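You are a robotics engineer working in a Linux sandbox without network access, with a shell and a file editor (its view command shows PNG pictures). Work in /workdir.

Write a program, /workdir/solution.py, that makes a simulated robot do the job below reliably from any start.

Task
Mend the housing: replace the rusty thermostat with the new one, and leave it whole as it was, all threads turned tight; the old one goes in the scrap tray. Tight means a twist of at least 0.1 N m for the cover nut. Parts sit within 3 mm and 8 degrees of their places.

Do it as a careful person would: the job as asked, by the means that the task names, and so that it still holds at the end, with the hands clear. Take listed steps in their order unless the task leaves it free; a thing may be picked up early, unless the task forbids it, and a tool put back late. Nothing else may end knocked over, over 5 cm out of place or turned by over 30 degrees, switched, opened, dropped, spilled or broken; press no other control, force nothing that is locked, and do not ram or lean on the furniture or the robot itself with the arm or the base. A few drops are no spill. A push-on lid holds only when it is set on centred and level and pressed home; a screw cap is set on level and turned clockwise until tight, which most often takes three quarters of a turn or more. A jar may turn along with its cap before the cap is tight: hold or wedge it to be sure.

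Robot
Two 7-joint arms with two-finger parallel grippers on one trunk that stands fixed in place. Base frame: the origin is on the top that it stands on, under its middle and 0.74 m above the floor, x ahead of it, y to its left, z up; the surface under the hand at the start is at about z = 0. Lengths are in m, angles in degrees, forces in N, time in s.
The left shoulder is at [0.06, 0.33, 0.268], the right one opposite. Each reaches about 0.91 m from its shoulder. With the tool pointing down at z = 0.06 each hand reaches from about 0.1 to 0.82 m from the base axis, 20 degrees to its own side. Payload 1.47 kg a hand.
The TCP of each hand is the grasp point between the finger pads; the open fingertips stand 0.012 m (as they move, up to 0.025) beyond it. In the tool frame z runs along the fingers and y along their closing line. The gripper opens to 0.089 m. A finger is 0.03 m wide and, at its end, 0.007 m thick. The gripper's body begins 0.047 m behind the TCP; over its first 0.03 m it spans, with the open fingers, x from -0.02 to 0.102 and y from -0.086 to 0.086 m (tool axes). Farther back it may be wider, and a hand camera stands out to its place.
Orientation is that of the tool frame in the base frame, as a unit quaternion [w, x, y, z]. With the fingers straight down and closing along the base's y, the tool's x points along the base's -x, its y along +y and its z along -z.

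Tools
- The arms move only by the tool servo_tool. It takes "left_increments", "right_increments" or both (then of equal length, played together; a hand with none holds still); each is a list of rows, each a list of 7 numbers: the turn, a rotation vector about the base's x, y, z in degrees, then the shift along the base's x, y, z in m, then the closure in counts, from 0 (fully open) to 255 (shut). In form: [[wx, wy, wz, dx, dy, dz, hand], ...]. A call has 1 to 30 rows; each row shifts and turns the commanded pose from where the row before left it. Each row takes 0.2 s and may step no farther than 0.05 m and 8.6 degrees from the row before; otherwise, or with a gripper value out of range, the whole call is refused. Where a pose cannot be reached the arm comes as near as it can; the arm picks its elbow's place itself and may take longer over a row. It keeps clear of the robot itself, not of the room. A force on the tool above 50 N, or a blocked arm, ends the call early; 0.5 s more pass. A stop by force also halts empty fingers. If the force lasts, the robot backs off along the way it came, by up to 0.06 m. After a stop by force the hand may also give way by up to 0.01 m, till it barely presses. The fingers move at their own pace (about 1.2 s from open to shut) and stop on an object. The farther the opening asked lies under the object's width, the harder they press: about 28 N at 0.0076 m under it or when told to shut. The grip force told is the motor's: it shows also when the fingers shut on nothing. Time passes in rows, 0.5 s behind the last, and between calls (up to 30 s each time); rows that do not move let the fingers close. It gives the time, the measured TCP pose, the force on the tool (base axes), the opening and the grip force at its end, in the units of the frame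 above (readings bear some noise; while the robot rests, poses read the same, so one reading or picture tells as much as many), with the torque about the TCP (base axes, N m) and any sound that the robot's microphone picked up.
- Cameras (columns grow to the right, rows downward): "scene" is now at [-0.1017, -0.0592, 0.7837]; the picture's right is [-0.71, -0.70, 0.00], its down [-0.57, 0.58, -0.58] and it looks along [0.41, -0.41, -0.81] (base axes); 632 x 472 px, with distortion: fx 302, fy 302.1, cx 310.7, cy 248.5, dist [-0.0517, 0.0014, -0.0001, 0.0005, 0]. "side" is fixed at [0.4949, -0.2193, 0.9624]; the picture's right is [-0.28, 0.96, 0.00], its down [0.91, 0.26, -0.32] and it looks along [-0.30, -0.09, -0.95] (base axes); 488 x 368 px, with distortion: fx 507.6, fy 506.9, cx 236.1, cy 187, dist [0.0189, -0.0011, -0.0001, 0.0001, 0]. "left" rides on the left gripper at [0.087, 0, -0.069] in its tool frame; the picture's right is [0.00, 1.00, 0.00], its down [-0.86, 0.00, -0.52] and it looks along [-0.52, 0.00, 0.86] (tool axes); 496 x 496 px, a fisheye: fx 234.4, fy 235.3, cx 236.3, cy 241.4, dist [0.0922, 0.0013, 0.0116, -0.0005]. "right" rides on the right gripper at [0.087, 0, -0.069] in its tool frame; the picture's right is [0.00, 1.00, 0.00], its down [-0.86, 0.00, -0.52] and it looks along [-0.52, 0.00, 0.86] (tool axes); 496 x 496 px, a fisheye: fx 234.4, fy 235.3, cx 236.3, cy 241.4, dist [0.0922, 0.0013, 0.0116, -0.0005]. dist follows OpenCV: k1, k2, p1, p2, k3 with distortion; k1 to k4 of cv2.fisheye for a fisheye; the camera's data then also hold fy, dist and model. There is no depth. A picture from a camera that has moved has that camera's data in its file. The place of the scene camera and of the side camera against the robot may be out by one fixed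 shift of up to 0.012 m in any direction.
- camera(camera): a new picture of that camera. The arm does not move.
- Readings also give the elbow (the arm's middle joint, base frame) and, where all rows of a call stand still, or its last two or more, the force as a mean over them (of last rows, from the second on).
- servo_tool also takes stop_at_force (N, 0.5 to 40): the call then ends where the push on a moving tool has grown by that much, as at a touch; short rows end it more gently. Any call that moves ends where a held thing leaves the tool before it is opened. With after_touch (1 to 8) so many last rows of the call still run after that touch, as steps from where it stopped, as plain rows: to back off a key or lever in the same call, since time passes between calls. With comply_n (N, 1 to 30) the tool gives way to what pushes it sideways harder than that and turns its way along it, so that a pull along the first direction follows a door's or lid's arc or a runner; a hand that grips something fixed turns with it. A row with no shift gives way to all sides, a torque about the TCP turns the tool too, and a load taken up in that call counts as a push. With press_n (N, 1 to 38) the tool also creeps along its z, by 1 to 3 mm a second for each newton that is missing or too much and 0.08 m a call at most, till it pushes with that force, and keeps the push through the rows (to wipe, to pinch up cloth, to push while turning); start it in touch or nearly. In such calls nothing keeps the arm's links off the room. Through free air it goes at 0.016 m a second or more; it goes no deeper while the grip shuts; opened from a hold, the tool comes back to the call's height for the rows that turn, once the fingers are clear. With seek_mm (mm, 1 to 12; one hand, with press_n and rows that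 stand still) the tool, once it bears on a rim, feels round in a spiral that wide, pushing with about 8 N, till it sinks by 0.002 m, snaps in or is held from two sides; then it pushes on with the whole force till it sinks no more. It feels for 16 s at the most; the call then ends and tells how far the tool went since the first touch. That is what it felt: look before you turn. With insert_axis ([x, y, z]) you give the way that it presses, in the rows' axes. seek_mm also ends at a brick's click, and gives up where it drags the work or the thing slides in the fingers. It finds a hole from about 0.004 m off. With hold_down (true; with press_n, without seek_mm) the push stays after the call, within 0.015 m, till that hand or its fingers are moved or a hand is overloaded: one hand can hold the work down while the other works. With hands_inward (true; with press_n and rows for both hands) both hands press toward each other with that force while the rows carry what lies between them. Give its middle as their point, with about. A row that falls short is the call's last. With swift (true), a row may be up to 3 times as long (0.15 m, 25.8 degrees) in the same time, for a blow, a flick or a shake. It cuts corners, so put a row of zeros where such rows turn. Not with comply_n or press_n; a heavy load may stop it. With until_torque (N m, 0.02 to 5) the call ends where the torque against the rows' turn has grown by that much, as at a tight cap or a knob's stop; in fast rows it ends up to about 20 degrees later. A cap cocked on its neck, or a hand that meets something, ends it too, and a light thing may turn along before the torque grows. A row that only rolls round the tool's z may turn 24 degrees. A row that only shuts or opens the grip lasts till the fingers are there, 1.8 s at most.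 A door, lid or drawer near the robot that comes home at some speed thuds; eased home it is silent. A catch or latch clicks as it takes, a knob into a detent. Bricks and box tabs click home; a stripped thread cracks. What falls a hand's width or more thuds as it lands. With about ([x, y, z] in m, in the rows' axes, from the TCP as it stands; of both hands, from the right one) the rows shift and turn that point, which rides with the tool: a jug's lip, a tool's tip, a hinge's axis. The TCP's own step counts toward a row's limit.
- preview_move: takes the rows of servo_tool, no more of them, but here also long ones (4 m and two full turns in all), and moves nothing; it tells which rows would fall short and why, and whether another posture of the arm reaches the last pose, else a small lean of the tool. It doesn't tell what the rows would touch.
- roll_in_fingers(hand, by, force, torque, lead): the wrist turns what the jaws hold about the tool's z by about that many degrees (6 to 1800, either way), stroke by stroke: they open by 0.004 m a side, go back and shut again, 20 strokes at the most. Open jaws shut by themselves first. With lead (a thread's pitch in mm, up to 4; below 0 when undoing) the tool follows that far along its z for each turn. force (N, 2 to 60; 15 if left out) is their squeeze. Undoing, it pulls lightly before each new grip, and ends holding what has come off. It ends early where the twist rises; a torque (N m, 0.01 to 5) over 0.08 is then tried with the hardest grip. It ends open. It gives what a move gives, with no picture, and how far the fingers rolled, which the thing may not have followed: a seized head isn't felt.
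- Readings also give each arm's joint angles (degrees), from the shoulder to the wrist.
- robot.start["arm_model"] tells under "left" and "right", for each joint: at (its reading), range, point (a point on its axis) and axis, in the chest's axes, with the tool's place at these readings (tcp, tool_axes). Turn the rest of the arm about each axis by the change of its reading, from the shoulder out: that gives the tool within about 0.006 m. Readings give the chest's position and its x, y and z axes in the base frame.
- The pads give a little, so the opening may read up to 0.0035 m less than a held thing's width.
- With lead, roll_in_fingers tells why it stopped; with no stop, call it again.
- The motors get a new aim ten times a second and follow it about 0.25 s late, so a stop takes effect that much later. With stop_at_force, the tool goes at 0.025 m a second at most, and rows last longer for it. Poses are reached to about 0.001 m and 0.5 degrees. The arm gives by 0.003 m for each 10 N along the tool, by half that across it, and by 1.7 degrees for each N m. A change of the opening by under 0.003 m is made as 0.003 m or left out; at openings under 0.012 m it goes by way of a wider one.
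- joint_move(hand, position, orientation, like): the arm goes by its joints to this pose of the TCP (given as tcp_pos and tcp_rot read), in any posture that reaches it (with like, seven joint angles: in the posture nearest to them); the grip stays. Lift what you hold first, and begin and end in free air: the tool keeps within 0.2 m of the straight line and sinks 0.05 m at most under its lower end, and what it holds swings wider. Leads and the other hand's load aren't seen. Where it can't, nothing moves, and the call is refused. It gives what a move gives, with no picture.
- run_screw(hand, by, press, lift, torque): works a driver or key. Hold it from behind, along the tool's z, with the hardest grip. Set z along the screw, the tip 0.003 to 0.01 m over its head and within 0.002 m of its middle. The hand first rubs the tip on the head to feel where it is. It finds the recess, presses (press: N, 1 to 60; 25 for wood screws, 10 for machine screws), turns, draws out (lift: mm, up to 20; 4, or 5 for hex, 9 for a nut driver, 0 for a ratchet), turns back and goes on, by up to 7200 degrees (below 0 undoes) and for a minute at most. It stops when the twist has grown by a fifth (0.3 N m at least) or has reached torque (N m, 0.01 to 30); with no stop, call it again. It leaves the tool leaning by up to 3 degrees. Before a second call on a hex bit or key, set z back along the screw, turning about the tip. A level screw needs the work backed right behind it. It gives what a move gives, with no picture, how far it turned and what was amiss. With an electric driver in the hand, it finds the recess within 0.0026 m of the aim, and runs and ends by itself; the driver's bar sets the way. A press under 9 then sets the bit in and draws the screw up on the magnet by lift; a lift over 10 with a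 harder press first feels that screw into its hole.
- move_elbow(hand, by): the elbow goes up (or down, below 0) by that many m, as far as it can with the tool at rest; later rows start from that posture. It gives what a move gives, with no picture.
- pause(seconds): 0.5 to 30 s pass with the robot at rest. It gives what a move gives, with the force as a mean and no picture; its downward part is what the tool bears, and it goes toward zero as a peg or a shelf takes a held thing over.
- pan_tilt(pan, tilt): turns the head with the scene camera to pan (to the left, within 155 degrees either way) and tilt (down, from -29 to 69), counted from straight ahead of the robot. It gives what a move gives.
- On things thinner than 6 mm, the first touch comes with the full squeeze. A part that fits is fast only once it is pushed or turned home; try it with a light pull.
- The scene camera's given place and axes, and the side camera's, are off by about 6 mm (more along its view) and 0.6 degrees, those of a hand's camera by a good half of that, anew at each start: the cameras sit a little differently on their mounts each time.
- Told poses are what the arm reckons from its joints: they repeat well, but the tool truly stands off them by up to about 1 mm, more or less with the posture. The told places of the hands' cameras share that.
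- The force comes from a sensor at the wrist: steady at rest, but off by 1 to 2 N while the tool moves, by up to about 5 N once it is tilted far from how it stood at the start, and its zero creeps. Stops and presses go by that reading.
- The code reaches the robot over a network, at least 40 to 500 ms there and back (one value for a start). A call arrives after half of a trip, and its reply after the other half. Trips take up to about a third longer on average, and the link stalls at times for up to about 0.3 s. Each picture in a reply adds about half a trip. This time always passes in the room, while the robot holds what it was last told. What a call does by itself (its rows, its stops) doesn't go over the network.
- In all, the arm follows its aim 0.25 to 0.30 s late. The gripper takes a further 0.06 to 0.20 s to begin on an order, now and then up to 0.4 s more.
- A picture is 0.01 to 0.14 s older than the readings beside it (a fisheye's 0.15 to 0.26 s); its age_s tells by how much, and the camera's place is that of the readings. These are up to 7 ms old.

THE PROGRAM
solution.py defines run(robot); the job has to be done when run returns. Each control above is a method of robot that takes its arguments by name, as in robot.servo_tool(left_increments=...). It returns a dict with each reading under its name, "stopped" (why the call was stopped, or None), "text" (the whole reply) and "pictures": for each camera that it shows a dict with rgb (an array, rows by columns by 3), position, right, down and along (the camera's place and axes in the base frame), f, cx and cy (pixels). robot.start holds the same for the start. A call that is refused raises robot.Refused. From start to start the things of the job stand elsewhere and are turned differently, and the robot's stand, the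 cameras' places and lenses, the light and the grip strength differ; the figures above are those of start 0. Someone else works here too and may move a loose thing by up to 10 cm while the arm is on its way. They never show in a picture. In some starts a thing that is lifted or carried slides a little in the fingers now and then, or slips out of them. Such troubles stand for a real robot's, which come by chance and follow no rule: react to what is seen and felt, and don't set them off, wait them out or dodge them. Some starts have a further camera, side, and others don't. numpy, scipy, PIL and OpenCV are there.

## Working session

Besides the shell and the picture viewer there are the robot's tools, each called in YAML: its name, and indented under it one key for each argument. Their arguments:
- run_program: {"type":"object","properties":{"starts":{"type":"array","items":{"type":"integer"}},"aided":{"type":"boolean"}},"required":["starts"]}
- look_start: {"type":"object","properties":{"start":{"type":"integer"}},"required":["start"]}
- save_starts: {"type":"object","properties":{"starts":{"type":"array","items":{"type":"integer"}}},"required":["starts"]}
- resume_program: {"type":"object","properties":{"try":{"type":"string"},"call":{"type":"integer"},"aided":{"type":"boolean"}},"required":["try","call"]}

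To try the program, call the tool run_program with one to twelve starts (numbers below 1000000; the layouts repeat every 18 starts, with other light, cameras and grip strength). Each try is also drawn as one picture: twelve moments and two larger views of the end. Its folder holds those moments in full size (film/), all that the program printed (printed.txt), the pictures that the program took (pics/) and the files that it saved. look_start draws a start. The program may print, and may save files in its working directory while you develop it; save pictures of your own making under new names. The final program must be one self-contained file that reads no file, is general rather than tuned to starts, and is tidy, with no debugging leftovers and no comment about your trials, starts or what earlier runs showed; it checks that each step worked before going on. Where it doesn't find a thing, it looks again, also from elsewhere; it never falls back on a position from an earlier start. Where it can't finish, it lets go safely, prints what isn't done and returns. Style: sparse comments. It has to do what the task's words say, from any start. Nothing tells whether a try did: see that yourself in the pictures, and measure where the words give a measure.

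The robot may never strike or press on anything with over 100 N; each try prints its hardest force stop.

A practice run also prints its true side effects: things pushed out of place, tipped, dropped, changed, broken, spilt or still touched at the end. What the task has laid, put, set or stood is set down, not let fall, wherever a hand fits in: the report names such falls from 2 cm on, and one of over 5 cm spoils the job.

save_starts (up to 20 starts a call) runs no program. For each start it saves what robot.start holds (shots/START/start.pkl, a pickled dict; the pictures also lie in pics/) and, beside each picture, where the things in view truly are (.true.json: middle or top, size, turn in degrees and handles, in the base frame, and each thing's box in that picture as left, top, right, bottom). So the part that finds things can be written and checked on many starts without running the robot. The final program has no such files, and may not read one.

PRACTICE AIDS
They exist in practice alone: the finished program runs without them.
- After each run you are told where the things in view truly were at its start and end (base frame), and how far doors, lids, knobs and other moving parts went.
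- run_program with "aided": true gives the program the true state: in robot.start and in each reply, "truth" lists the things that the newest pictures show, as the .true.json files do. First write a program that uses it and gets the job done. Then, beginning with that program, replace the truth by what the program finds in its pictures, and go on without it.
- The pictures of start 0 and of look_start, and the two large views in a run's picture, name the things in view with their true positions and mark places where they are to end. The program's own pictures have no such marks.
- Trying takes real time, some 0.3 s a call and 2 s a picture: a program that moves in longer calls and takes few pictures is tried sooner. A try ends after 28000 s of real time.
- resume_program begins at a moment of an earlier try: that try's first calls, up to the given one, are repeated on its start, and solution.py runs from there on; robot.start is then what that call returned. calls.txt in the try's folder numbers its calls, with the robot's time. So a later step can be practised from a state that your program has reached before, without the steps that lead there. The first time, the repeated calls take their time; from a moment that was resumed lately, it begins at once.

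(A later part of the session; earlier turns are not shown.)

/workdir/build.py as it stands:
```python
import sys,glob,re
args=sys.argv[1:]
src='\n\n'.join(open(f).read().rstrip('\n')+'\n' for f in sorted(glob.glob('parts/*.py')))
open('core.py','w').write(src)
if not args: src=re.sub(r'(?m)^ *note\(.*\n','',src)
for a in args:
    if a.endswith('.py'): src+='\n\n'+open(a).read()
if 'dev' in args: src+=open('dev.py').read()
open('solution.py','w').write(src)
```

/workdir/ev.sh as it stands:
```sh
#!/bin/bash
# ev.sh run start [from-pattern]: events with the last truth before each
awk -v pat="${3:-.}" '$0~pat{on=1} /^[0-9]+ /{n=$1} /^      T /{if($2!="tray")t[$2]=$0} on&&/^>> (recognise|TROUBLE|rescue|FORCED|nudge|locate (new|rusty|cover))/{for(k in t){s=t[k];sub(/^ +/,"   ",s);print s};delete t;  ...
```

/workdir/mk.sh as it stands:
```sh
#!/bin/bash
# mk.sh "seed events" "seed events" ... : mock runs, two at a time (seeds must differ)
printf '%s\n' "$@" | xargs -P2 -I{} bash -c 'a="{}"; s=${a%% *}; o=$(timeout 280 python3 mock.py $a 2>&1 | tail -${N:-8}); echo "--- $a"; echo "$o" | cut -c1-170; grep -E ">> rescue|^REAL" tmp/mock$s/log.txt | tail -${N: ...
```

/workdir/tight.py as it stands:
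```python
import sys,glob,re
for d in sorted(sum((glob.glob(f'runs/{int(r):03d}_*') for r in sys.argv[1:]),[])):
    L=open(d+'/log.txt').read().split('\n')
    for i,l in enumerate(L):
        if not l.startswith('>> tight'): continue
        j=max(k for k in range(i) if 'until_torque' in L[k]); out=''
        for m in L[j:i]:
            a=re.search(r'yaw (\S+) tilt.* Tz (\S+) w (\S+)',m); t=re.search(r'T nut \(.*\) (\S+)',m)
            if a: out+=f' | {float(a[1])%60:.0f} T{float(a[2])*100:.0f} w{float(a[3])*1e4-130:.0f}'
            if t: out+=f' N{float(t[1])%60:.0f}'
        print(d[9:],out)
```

```bash
cd /workdir && python3 build.py dev && N=3 ./mk.sh "3" "22 drop1:1"
```

```text
--- 3
The thermostat is replaced and the housing is closed tight.
MOCK 3 [] OK t 748
REAL 36 CPU 36 MB 251
--- 22 drop1:1
MOCK: let fall cover nut 0.00833921739721028
The thermostat is replaced and the housing is closed tight.
MOCK 22 ['drop1:1'] OK t 988
>> rescue nut 93.805 15 0 47 11 0.017 19 28
>> rescue nut 94.385 343 0 35 0 0.014 1 60
REAL 73 CPU 71 MB 472
```

run_program:
  starts: [230,240,241,242,243,244,245,246,247,248,249,252]

```text
start 230: the program ran to its end; ended at 1568 s after 1175 calls; force stops 0; side effects: none; picture: runs/032_start230/film.png
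truly, at the start (base frame, m): new thermostat middle [0.076, -0.174, 0.024], turned -43.0 degrees; outlet cover middle [0.21, -0.17, 0.093], turned -90.0 degrees; cover nut middle [0.21, -0.122, 0.099], turned -90.0 degrees; cover nut middle [0.21, -0.218, 0.099], turned -90.0 degrees; stat scrap top [0.207, -0.366, 0.004], turned -121.0 degrees; thermostat housing leaflet middle [0.521, -0.216, 0.133], turned -87.0 degrees; scrap tray middle [0.207, -0.366, 0.018], turned -121.0 degrees
truly, at the end (base frame, m): new thermostat middle [0.211, -0.17, 0.057], turned -90.0 degrees; outlet cover middle [0.21, -0.17, 0.093], turned -90.0 degrees; cover nut middle [0.21, -0.122, 0.099], turned 80.0 degrees; cover nut middle [0.21, -0.218, 0.099], turned 23.0 degrees; rusty thermostat middle [0.206, -0.365, 0.028], turned -92.0 degrees; stat scrap top [0.207, -0.366, 0.004], turned -121.0 degrees; blue banded camshaft middle [0.269, 0.37, 0.033], turned -90.0 degrees; red banded camshaft middle [0.333, 0.37, 0.033], turned -90.0 degrees; bearing bridge middle [0.207, 0.413, 0.009], turned 0.0 degrees; bearing bridge middle [0.157, 0.413, 0.009], turned 0.0 degrees; scrap tray middle [0.207, -0.366, 0.018], turned -121.0 degrees
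Trying to seat the new thermostat: stopped in row 4 (right hand): the held thing left the tool; the commanded pose is now the measured one
Trying to put the cover back on: the cover did not go into its place
The thermostat is replaced and the housing is closed tight.

start 240: the program ran to its end; ended at 956 s after 601 calls; force stops 0; side effects: none; picture: runs/032_start240/film.png
truly, at the start (base frame, m): new thermostat middle [0.187, 0.172, 0.025], turned 99.0 degrees; outlet cover middle [0.26, -0.02, 0.093], turned -90.0 degrees; cover nut middle [0.26, 0.028, 0.099], turned -90.0 degrees; cover nut middle [0.26, -0.068, 0.099], turned -90.0 degrees; rusty thermostat middle [0.26, -0.02, 0.057], turned -90.0 degrees; stat scrap top [0.128, -0.111, 0.004], turned -64.0 degrees; thermostat housing leaflet middle [0.495, -0.036, 0.133], turned -95.0 degrees; scrap tray middle [0.128, -0.111, 0.018], turned -64.0 degrees
truly, at the end (base frame, m): new thermostat middle [0.261, -0.02, 0.057], turned 91.0 degrees; outlet cover middle [0.261, -0.019, 0.093], turned -90.0 degrees; cover nut middle [0.26, 0.028, 0.099], turned 80.0 degrees; cover nut middle [0.26, -0.068, 0.099], turned 84.0 degrees; rusty thermostat middle [0.127, -0.115, 0.028], turned -34.0 degrees; stat scrap top [0.128, -0.111, 0.004], turned -64.0 degrees; blue banded camshaft middle [0.319, 0.52, 0.033], turned -90.0 degrees; red banded camshaft middle [0.383, 0.52, 0.033], turned -90.0 degrees; bearing bridge middle [0.257, 0.563, 0.009], turned 0.0 degrees; bearing bridge middle [0.207, 0.563, 0.009], turned 0.0 degrees; flange nut middle [0.257, 0.447, 0.007], turned -90.0 degrees; flange nut middle [0.207, 0.447, 0.007], turned -90.0 degrees; flange nut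 middle [0.257, 0.401, 0.007], turned -90.0 degrees; flange nut middle [0.207, 0.401, 0.007], turned -90.0 degrees
The thermostat is replaced and the housing is closed tight.

start 241: the program ran to its end; ended at 964 s after 628 calls; force stops 0; side effects: none; picture: runs/032_start241/film.png
truly, at the start (base frame, m): new thermostat middle [0.341, 0.035, 0.024], turned -23.0 degrees; outlet cover middle [0.26, -0.02, 0.093], turned -90.0 degrees; cover nut middle [0.26, 0.028, 0.099], turned -90.0 degrees; cover nut middle [0.26, -0.068, 0.099], turned -90.0 degrees; rusty thermostat middle [0.26, -0.02, 0.057], turned -90.0 degrees; stat scrap top [0.124, -0.16, 0.004], turned -85.0 degrees; thermostat housing leaflet middle [0.509, 0.075, 0.133], turned -95.0 degrees; scrap tray middle [0.124, -0.16, 0.018], turned -85.0 degrees
truly, at the end (base frame, m): new thermostat middle [0.26, -0.02, 0.057], turned -90.0 degrees; outlet cover middle [0.261, -0.02, 0.093], turned -90.0 degrees; cover nut middle [0.26, 0.028, 0.099], turned 23.0 degrees; cover nut middle [0.26, -0.068, 0.099], turned 83.0 degrees; rusty thermostat middle [0.126, -0.161, 0.028], turned -25.0 degrees; stat scrap top [0.124, -0.16, 0.004], turned -85.0 degrees; blue banded camshaft middle [0.319, 0.52, 0.033], turned -90.0 degrees; red banded camshaft middle [0.383, 0.52, 0.033], turned -90.0 degrees; bearing bridge middle [0.257, 0.563, 0.009], turned 0.0 degrees; bearing bridge middle [0.207, 0.563, 0.009], turned 0.0 degrees; flange nut middle [0.257, 0.447, 0.007], turned -90.0 degrees; flange nut middle [0.207, 0.447, 0.007], turned -90.0 degrees; flange nut middle [0.257, 0.401, 0.007], turned -90.0 degrees; flange nut middle [0.207, 0.401, 0.007], turned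 -90.0 degrees
The thermostat is replaced and the housing is closed tight.

start 242: the program ran to its end; ended at 994 s after 657 calls; force stops 0; side effects: none; picture: runs/032_start242/film.png
truly, at the start (base frame, m): new thermostat middle [0.174, 0.139, 0.024], turned -71.0 degrees; outlet cover middle [0.26, -0.02, 0.093], turned -90.0 degrees; cover nut middle [0.26, 0.028, 0.099], turned -90.0 degrees; cover nut middle [0.26, -0.068, 0.099], turned -90.0 degrees; stat scrap top [0.151, -0.185, 0.004], turned -116.0 degrees; thermostat housing leaflet middle [0.547, -0.127, 0.133], turned -90.0 degrees; scrap tray middle [0.151, -0.185, 0.018], turned -116.0 degrees; flange nut middle [0.257, 0.401, 0.007], turned -90.0 degrees; flange nut middle [0.207, 0.401, 0.007], turned -90.0 degrees; flange nut middle [0.257, 0.447, 0.007], turned -90.0 degrees; red banded camshaft middle [0.383, 0.52, 0.033], turned -90.0 degrees
truly, at the end (base frame, m): new thermostat middle [0.26, -0.02, 0.057], turned -89.0 degrees; outlet cover middle [0.26, -0.02, 0.093], turned -90.0 degrees; cover nut middle [0.26, 0.028, 0.099], turned 82.0 degrees; cover nut middle [0.26, -0.068, 0.099], turned -75.0 degrees; rusty thermostat middle [0.151, -0.186, 0.028], turned -25.0 degrees; stat scrap top [0.151, -0.185, 0.004], turned -116.0 degrees; blue banded camshaft middle [0.319, 0.52, 0.033], turned -90.0 degrees; red banded camshaft middle [0.383, 0.52, 0.033], turned -90.0 degrees; bearing bridge middle [0.257, 0.563, 0.009], turned 0.0 degrees; bearing bridge middle [0.207, 0.563, 0.009], turned 0.0 degrees; flange nut middle [0.257, 0.447, 0.007], turned -90.0 degrees; flange nut middle [0.207, 0.447, 0.007], turned -90.0 degrees; flange nut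 middle [0.257, 0.401, 0.007], turned -90.0 degrees; flange nut middle [0.207, 0.401, 0.007], turned -90.0 degrees
The thermostat is replaced and the housing is closed tight.

start 243: the program ran to its end; ended at 1170 s after 712 calls; force stops 0; side effects: none; picture: runs/032_start243/film.png
truly, at the start (base frame, m): new thermostat middle [0.14, 0.054, 0.025], turned 125.0 degrees; outlet cover middle [0.21, -0.07, 0.093], turned -90.0 degrees; cover nut middle [0.21, -0.022, 0.099], turned -90.0 degrees; cover nut middle [0.21, -0.118, 0.099], turned -90.0 degrees; rusty thermostat middle [0.21, -0.07, 0.057], turned -90.0 degrees; stat scrap top [0.071, -0.155, 0.004], turned -92.0 degrees; thermostat housing leaflet middle [0.44, 0.035, 0.133], turned -83.0 degrees
truly, at the end (base frame, m): new thermostat middle [0.211, -0.07, 0.057], turned 89.0 degrees; outlet cover middle [0.21, -0.07, 0.093], turned -90.0 degrees; cover nut middle [0.21, -0.022, 0.099], turned 81.0 degrees; cover nut middle [0.21, -0.118, 0.099], turned 85.0 degrees; rusty thermostat middle [0.07, -0.155, 0.028], turned -60.0 degrees; stat scrap top [0.071, -0.155, 0.004], turned -92.0 degrees; blue banded camshaft middle [0.269, 0.47, 0.033], turned -90.0 degrees; red banded camshaft middle [0.333, 0.47, 0.033], turned -90.0 degrees; bearing bridge middle [0.207, 0.513, 0.009], turned 0.0 degrees; bearing bridge middle [0.157, 0.513, 0.009], turned 0.0 degrees; flange nut middle [0.207, 0.397, 0.007], turned -90.0 degrees; flange nut middle [0.157, 0.397, 0.007], turned -90.0 degrees; flange nut middle [0.207, 0.351, 0.007], turned -90.0 degrees
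Trying to put the rusty thermostat in the scrap tray: the rusty thermostat did not come up
The thermostat is replaced and the housing is closed tight.

start 244: the program ran to its end; ended at 1253 s after 1200 calls; force stops 0; side effects: none; picture: runs/032_start244/film.png
truly, at the start (base frame, m): new thermostat middle [0.085, 0.103, 0.024], turned 95.0 degrees; outlet cover middle [0.26, -0.02, 0.093], turned -90.0 degrees; cover nut middle [0.26, 0.028, 0.099], turned -90.0 degrees; cover nut middle [0.26, -0.068, 0.099], turned -90.0 degrees; stat scrap top [0.154, -0.164, 0.004], turned -60.0 degrees; thermostat housing leaflet middle [0.448, -0.044, 0.133], turned -101.0 degrees; scrap tray middle [0.154, -0.164, 0.018], turned -60.0 degrees; flange nut middle [0.257, 0.401, 0.007], turned -90.0 degrees; flange nut middle [0.207, 0.401, 0.007], turned -90.0 degrees
truly, at the end (base frame, m): new thermostat middle [0.26, -0.02, 0.057], turned -90.0 degrees; outlet cover middle [0.26, -0.019, 0.093], turned -90.0 degrees; cover nut middle [0.26, 0.028, 0.099], turned 80.0 degrees; cover nut middle [0.26, -0.068, 0.099], turned 83.0 degrees; rusty thermostat middle [0.152, -0.163, 0.028], turned -31.0 degrees; stat scrap top [0.154, -0.164, 0.004], turned -60.0 degrees; blue banded camshaft middle [0.319, 0.52, 0.033], turned -90.0 degrees; red banded camshaft middle [0.383, 0.52, 0.033], turned -90.0 degrees; bearing bridge middle [0.257, 0.563, 0.009], turned 0.0 degrees; bearing bridge middle [0.207, 0.563, 0.009], turned 0.0 degrees; flange nut middle [0.257, 0.447, 0.007], turned -90.0 degrees; flange nut middle [0.207, 0.447, 0.007], turned -90.0 degrees; flange nut middle [0.257, 0.401, 0.007], turned -90.0 degrees; flange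 nut middle [0.207, 0.401, 0.007], turned -90.0 degrees
Trying to seat the new thermostat: the new thermostat is not where it was
The thermostat is replaced and the housing is closed tight.

start 245: the program ran to its end; ended at 1016 s after 589 calls; force stops 0; side effects: none; picture: runs/032_start245/film.png
truly, at the start (base frame, m): new thermostat middle [0.106, -0.067, 0.024], turned -155.0 degrees; outlet cover middle [0.26, -0.02, 0.093], turned -90.0 degrees; cover nut middle [0.26, 0.028, 0.099], turned -90.0 degrees; cover nut middle [0.26, -0.068, 0.099], turned -90.0 degrees; rusty thermostat middle [0.26, -0.02, 0.057], turned -90.0 degrees; stat scrap top [0.227, -0.217, 0.004], turned -91.0 degrees; thermostat housing leaflet middle [0.491, 0.009, 0.133], turned -101.0 degrees; scrap tray middle [0.227, -0.217, 0.018], turned -91.0 degrees
truly, at the end (base frame, m): new thermostat middle [0.261, -0.02, 0.057], turned -90.0 degrees; outlet cover middle [0.26, -0.02, 0.093], turned -90.0 degrees; cover nut middle [0.26, 0.028, 0.099], turned 79.0 degrees; cover nut middle [0.26, -0.068, 0.099], turned 84.0 degrees; rusty thermostat middle [0.226, -0.217, 0.028], turned -62.0 degrees; stat scrap top [0.227, -0.217, 0.004], turned -91.0 degrees; blue banded camshaft middle [0.319, 0.52, 0.033], turned -90.0 degrees; red banded camshaft middle [0.383, 0.52, 0.033], turned -90.0 degrees; bearing bridge middle [0.257, 0.563, 0.009], turned 0.0 degrees; bearing bridge middle [0.207, 0.563, 0.009], turned 0.0 degrees; flange nut middle [0.257, 0.447, 0.007], turned -90.0 degrees; flange nut middle [0.207, 0.447, 0.007], turned -90.0 degrees; flange nut middle [0.257, 0.401, 0.007], turned -90.0 degrees; flange nut middle [0.207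, 0.401, 0.007], turned -90.0 degrees
The thermostat is replaced and the housing is closed tight.

start 246: the program ran to its end; ended at 1472 s after 757 calls; force stops 0; side effects: none; picture: runs/032_start246/film.png
truly, at the start (base frame, m): new thermostat middle [0.181, 0.153, 0.025], turned 17.0 degrees; outlet cover middle [0.26, -0.02, 0.093], turned -90.0 degrees; cover nut middle [0.26, 0.028, 0.099], turned -90.0 degrees; cover nut middle [0.26, -0.068, 0.099], turned -90.0 degrees; rusty thermostat middle [0.26, -0.02, 0.057], turned -90.0 degrees; stat scrap top [0.238, -0.226, 0.004], turned -105.0 degrees; thermostat housing leaflet middle [0.52, -0.08, 0.133], turned -72.0 degrees; scrap tray middle [0.238, -0.226, 0.018], turned -105.0 degrees; flange nut middle [0.257, 0.401, 0.007], turned -90.0 degrees
truly, at the end (base frame, m): new thermostat middle [0.26, -0.02, 0.057], turned 91.0 degrees; outlet cover middle [0.26, -0.02, 0.093], turned -90.0 degrees; cover nut middle [0.26, 0.028, 0.099], turned -14.0 degrees; cover nut middle [0.26, -0.068, 0.099], turned 82.0 degrees; rusty thermostat middle [0.234, -0.243, 0.028], turned -137.0 degrees; stat scrap top [0.235, -0.245, 0.004], turned -108.0 degrees; blue banded camshaft middle [0.319, 0.52, 0.033], turned -90.0 degrees; red banded camshaft middle [0.383, 0.52, 0.033], turned -90.0 degrees; bearing bridge middle [0.257, 0.563, 0.009], turned 0.0 degrees; bearing bridge middle [0.207, 0.563, 0.009], turned 0.0 degrees; flange nut middle [0.257, 0.447, 0.007], turned -90.0 degrees; flange nut middle [0.207, 0.447, 0.007], turned -90.0 degrees; flange nut middle [0.257, 0.401, 0.007], turned -90.0 degrees; flange nut middle [0.207, 0.401, 0.007], turned -90.0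 degrees
Trying to put the rusty thermostat in the scrap tray: stopped in row 11 (right hand): the held thing left the tool; the commanded pose is now the measured one
Trying to put the rusty thermostat in the scrap tray: stopped in row 4 (left hand): the held thing left the tool; the commanded pose is now the measured one
The thermostat is replaced and the housing is closed tight.

start 247: the program ran to its end; ended at 928 s after 579 calls; force stops 0; side effects: none; picture: runs/032_start247/film.png
truly, at the start (base frame, m): new thermostat middle [0.287, 0.098, 0.025], turned -26.0 degrees; outlet cover middle [0.26, -0.12, 0.093], turned -90.0 degrees; cover nut middle [0.26, -0.072, 0.099], turned -90.0 degrees; cover nut middle [0.26, -0.168, 0.099], turned -90.0 degrees; stat scrap top [0.27, -0.344, 0.004], turned -95.0 degrees; thermostat housing leaflet middle [0.558, -0.155, 0.133], turned -84.0 degrees; scrap tray middle [0.27, -0.344, 0.018], turned -95.0 degrees
truly, at the end (base frame, m): new thermostat middle [0.261, -0.12, 0.057], turned -91.0 degrees; outlet cover middle [0.26, -0.12, 0.093], turned -90.0 degrees; cover nut middle [0.26, -0.072, 0.099], turned 81.0 degrees; cover nut middle [0.26, -0.168, 0.099], turned 84.0 degrees; rusty thermostat middle [0.271, -0.345, 0.028], turned -95.0 degrees; stat scrap top [0.27, -0.344, 0.004], turned -95.0 degrees; blue banded camshaft middle [0.319, 0.42, 0.033], turned -90.0 degrees; red banded camshaft middle [0.383, 0.42, 0.033], turned -90.0 degrees; bearing bridge middle [0.257, 0.463, 0.009], turned 0.0 degrees; bearing bridge middle [0.207, 0.463, 0.009], turned 0.0 degrees; scrap tray middle [0.27, -0.344, 0.018], turned -95.0 degrees; flange nut middle [0.257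, 0.347, 0.007], turned -90.0 degrees
The thermostat is replaced and the housing is closed tight.

start 248: the program ran to its end; ended at 1108 s after 708 calls; force stops 0; side effects: none; picture: runs/032_start248/film.png
truly, at the start (base frame, m): new thermostat middle [0.076, -0.174, 0.024], turned -43.0 degrees; outlet cover middle [0.21, -0.17, 0.093], turned -90.0 degrees; cover nut middle [0.21, -0.122, 0.099], turned -90.0 degrees; cover nut middle [0.21, -0.218, 0.099], turned -90.0 degrees; rusty thermostat middle [0.21, -0.17, 0.057], turned -90.0 degrees; stat scrap top [0.207, -0.366, 0.004], turned -122.0 degrees; thermostat housing leaflet middle [0.521, -0.216, 0.133], turned -87.0 degrees; scrap tray middle [0.207, -0.366, 0.018], turned -122.0 degrees
truly, at the end (base frame, m): new thermostat middle [0.21, -0.171, 0.057], turned -91.0 degrees; outlet cover middle [0.21, -0.17, 0.093], turned -90.0 degrees; cover nut middle [0.21, -0.122, 0.099], turned 81.0 degrees; cover nut middle [0.21, -0.218, 0.099], turned 86.0 degrees; rusty thermostat middle [0.205, -0.366, 0.028], turned -92.0 degrees; stat scrap top [0.207, -0.366, 0.004], turned -122.0 degrees; blue banded camshaft middle [0.269, 0.37, 0.033], turned -90.0 degrees; red banded camshaft middle [0.333, 0.37, 0.033], turned -90.0 degrees; bearing bridge middle [0.207, 0.413, 0.009], turned 0.0 degrees; bearing bridge middle [0.157, 0.413, 0.009], turned 0.0 degrees; scrap tray middle [0.207, -0.366, 0.018], turned -122.0 degrees
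Trying to seat the new thermostat: the new thermostat is not where it was
The thermostat is replaced and the housing is closed tight.

start 249: the program ran to its end; ended at 941 s after 582 calls; force stops 0; side effects: none; picture: runs/032_start249/film.png
truly, at the start (base frame, m): new thermostat middle [0.093, -0.097, 0.024], turned -141.0 degrees; outlet cover middle [0.21, -0.07, 0.093], turned -90.0 degrees; cover nut middle [0.21, -0.022, 0.099], turned -90.0 degrees; cover nut middle [0.21, -0.118, 0.099], turned -90.0 degrees; rusty thermostat middle [0.21, -0.07, 0.057], turned -90.0 degrees; stat scrap top [0.236, -0.244, 0.004], turned -92.0 degrees; thermostat housing leaflet middle [0.487, -0.063, 0.133], turned -75.0 degrees; scrap tray middle [0.236, -0.244, 0.018], turned -92.0 degrees
truly, at the end (base frame, m): new thermostat middle [0.21, -0.07, 0.057], turned -89.0 degrees; outlet cover middle [0.21, -0.07, 0.093], turned -90.0 degrees; cover nut middle [0.21, -0.022, 0.099], turned 80.0 degrees; cover nut middle [0.21, -0.118, 0.099], turned 83.0 degrees; rusty thermostat middle [0.236, -0.246, 0.028], turned -152.0 degrees; stat scrap top [0.236, -0.244, 0.004], turned -92.0 degrees; blue banded camshaft middle [0.269, 0.47, 0.033], turned -90.0 degrees; red banded camshaft middle [0.333, 0.47, 0.033], turned -90.0 degrees; bearing bridge middle [0.207, 0.513, 0.009], turned 0.0 degrees; flange nut middle [0.207, 0.351, 0.007], turned -90.0 degrees
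The thermostat is replaced and the housing is closed tight.

start 252: the program ran to its end; ended at 869 s after 575 calls; force stops 0; side effects: none; picture: runs/032_start252/film.png
truly, at the start (base frame, m): new thermostat middle [0.278, -0.062, 0.024], turned 173.0 degrees; outlet cover middle [0.26, -0.32, 0.093], turned -90.0 degrees; cover nut middle [0.26, -0.272, 0.099], turned -90.0 degrees; cover nut middle [0.26, -0.368, 0.099], turned -90.0 degrees; stat scrap top [0.187, -0.544, 0.004], turned -98.0 degrees; thermostat housing leaflet middle [0.512, -0.252, 0.133], turned -76.0 degrees; flange nut middle [0.257, 0.101, 0.007], turned -90.0 degrees; flange nut middle [0.207, 0.101, 0.007], turned -90.0 degrees; flange nut middle [0.257, 0.147, 0.007], turned -90.0 degrees; scrap tray middle [0.187, -0.544, 0.018], turned -98.0 degrees; red banded camshaft middle [0.383, 0.22, 0.033], turned -90.0 degrees; blue banded camshaft middle [0.319, 0.22, 0.033], turned -90.0 degrees; flange nut middle [0.207, 0.147, 0.007], turned -90.0 degrees; bearing bridge middle [0.257, 0.263, 0.009], turned 0.0 degrees
truly, at the end (base frame, m): new thermostat middle [0.261, -0.32, 0.057], turned 90.0 degrees; outlet cover middle [0.261, -0.32, 0.093], turned -90.0 degrees; cover nut middle [0.26, -0.272, 0.099], turned 80.0 degrees; cover nut middle [0.26, -0.368, 0.099], turned -74.0 degrees; rusty thermostat middle [0.188, -0.545, 0.028], turned -157.0 degrees; stat scrap top [0.187, -0.544, 0.004], turned -98.0 degrees; scrap tray middle [0.187, -0.544, 0.018], turned -98.0 degrees
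The thermostat is replaced and the housing is closed tight.
```

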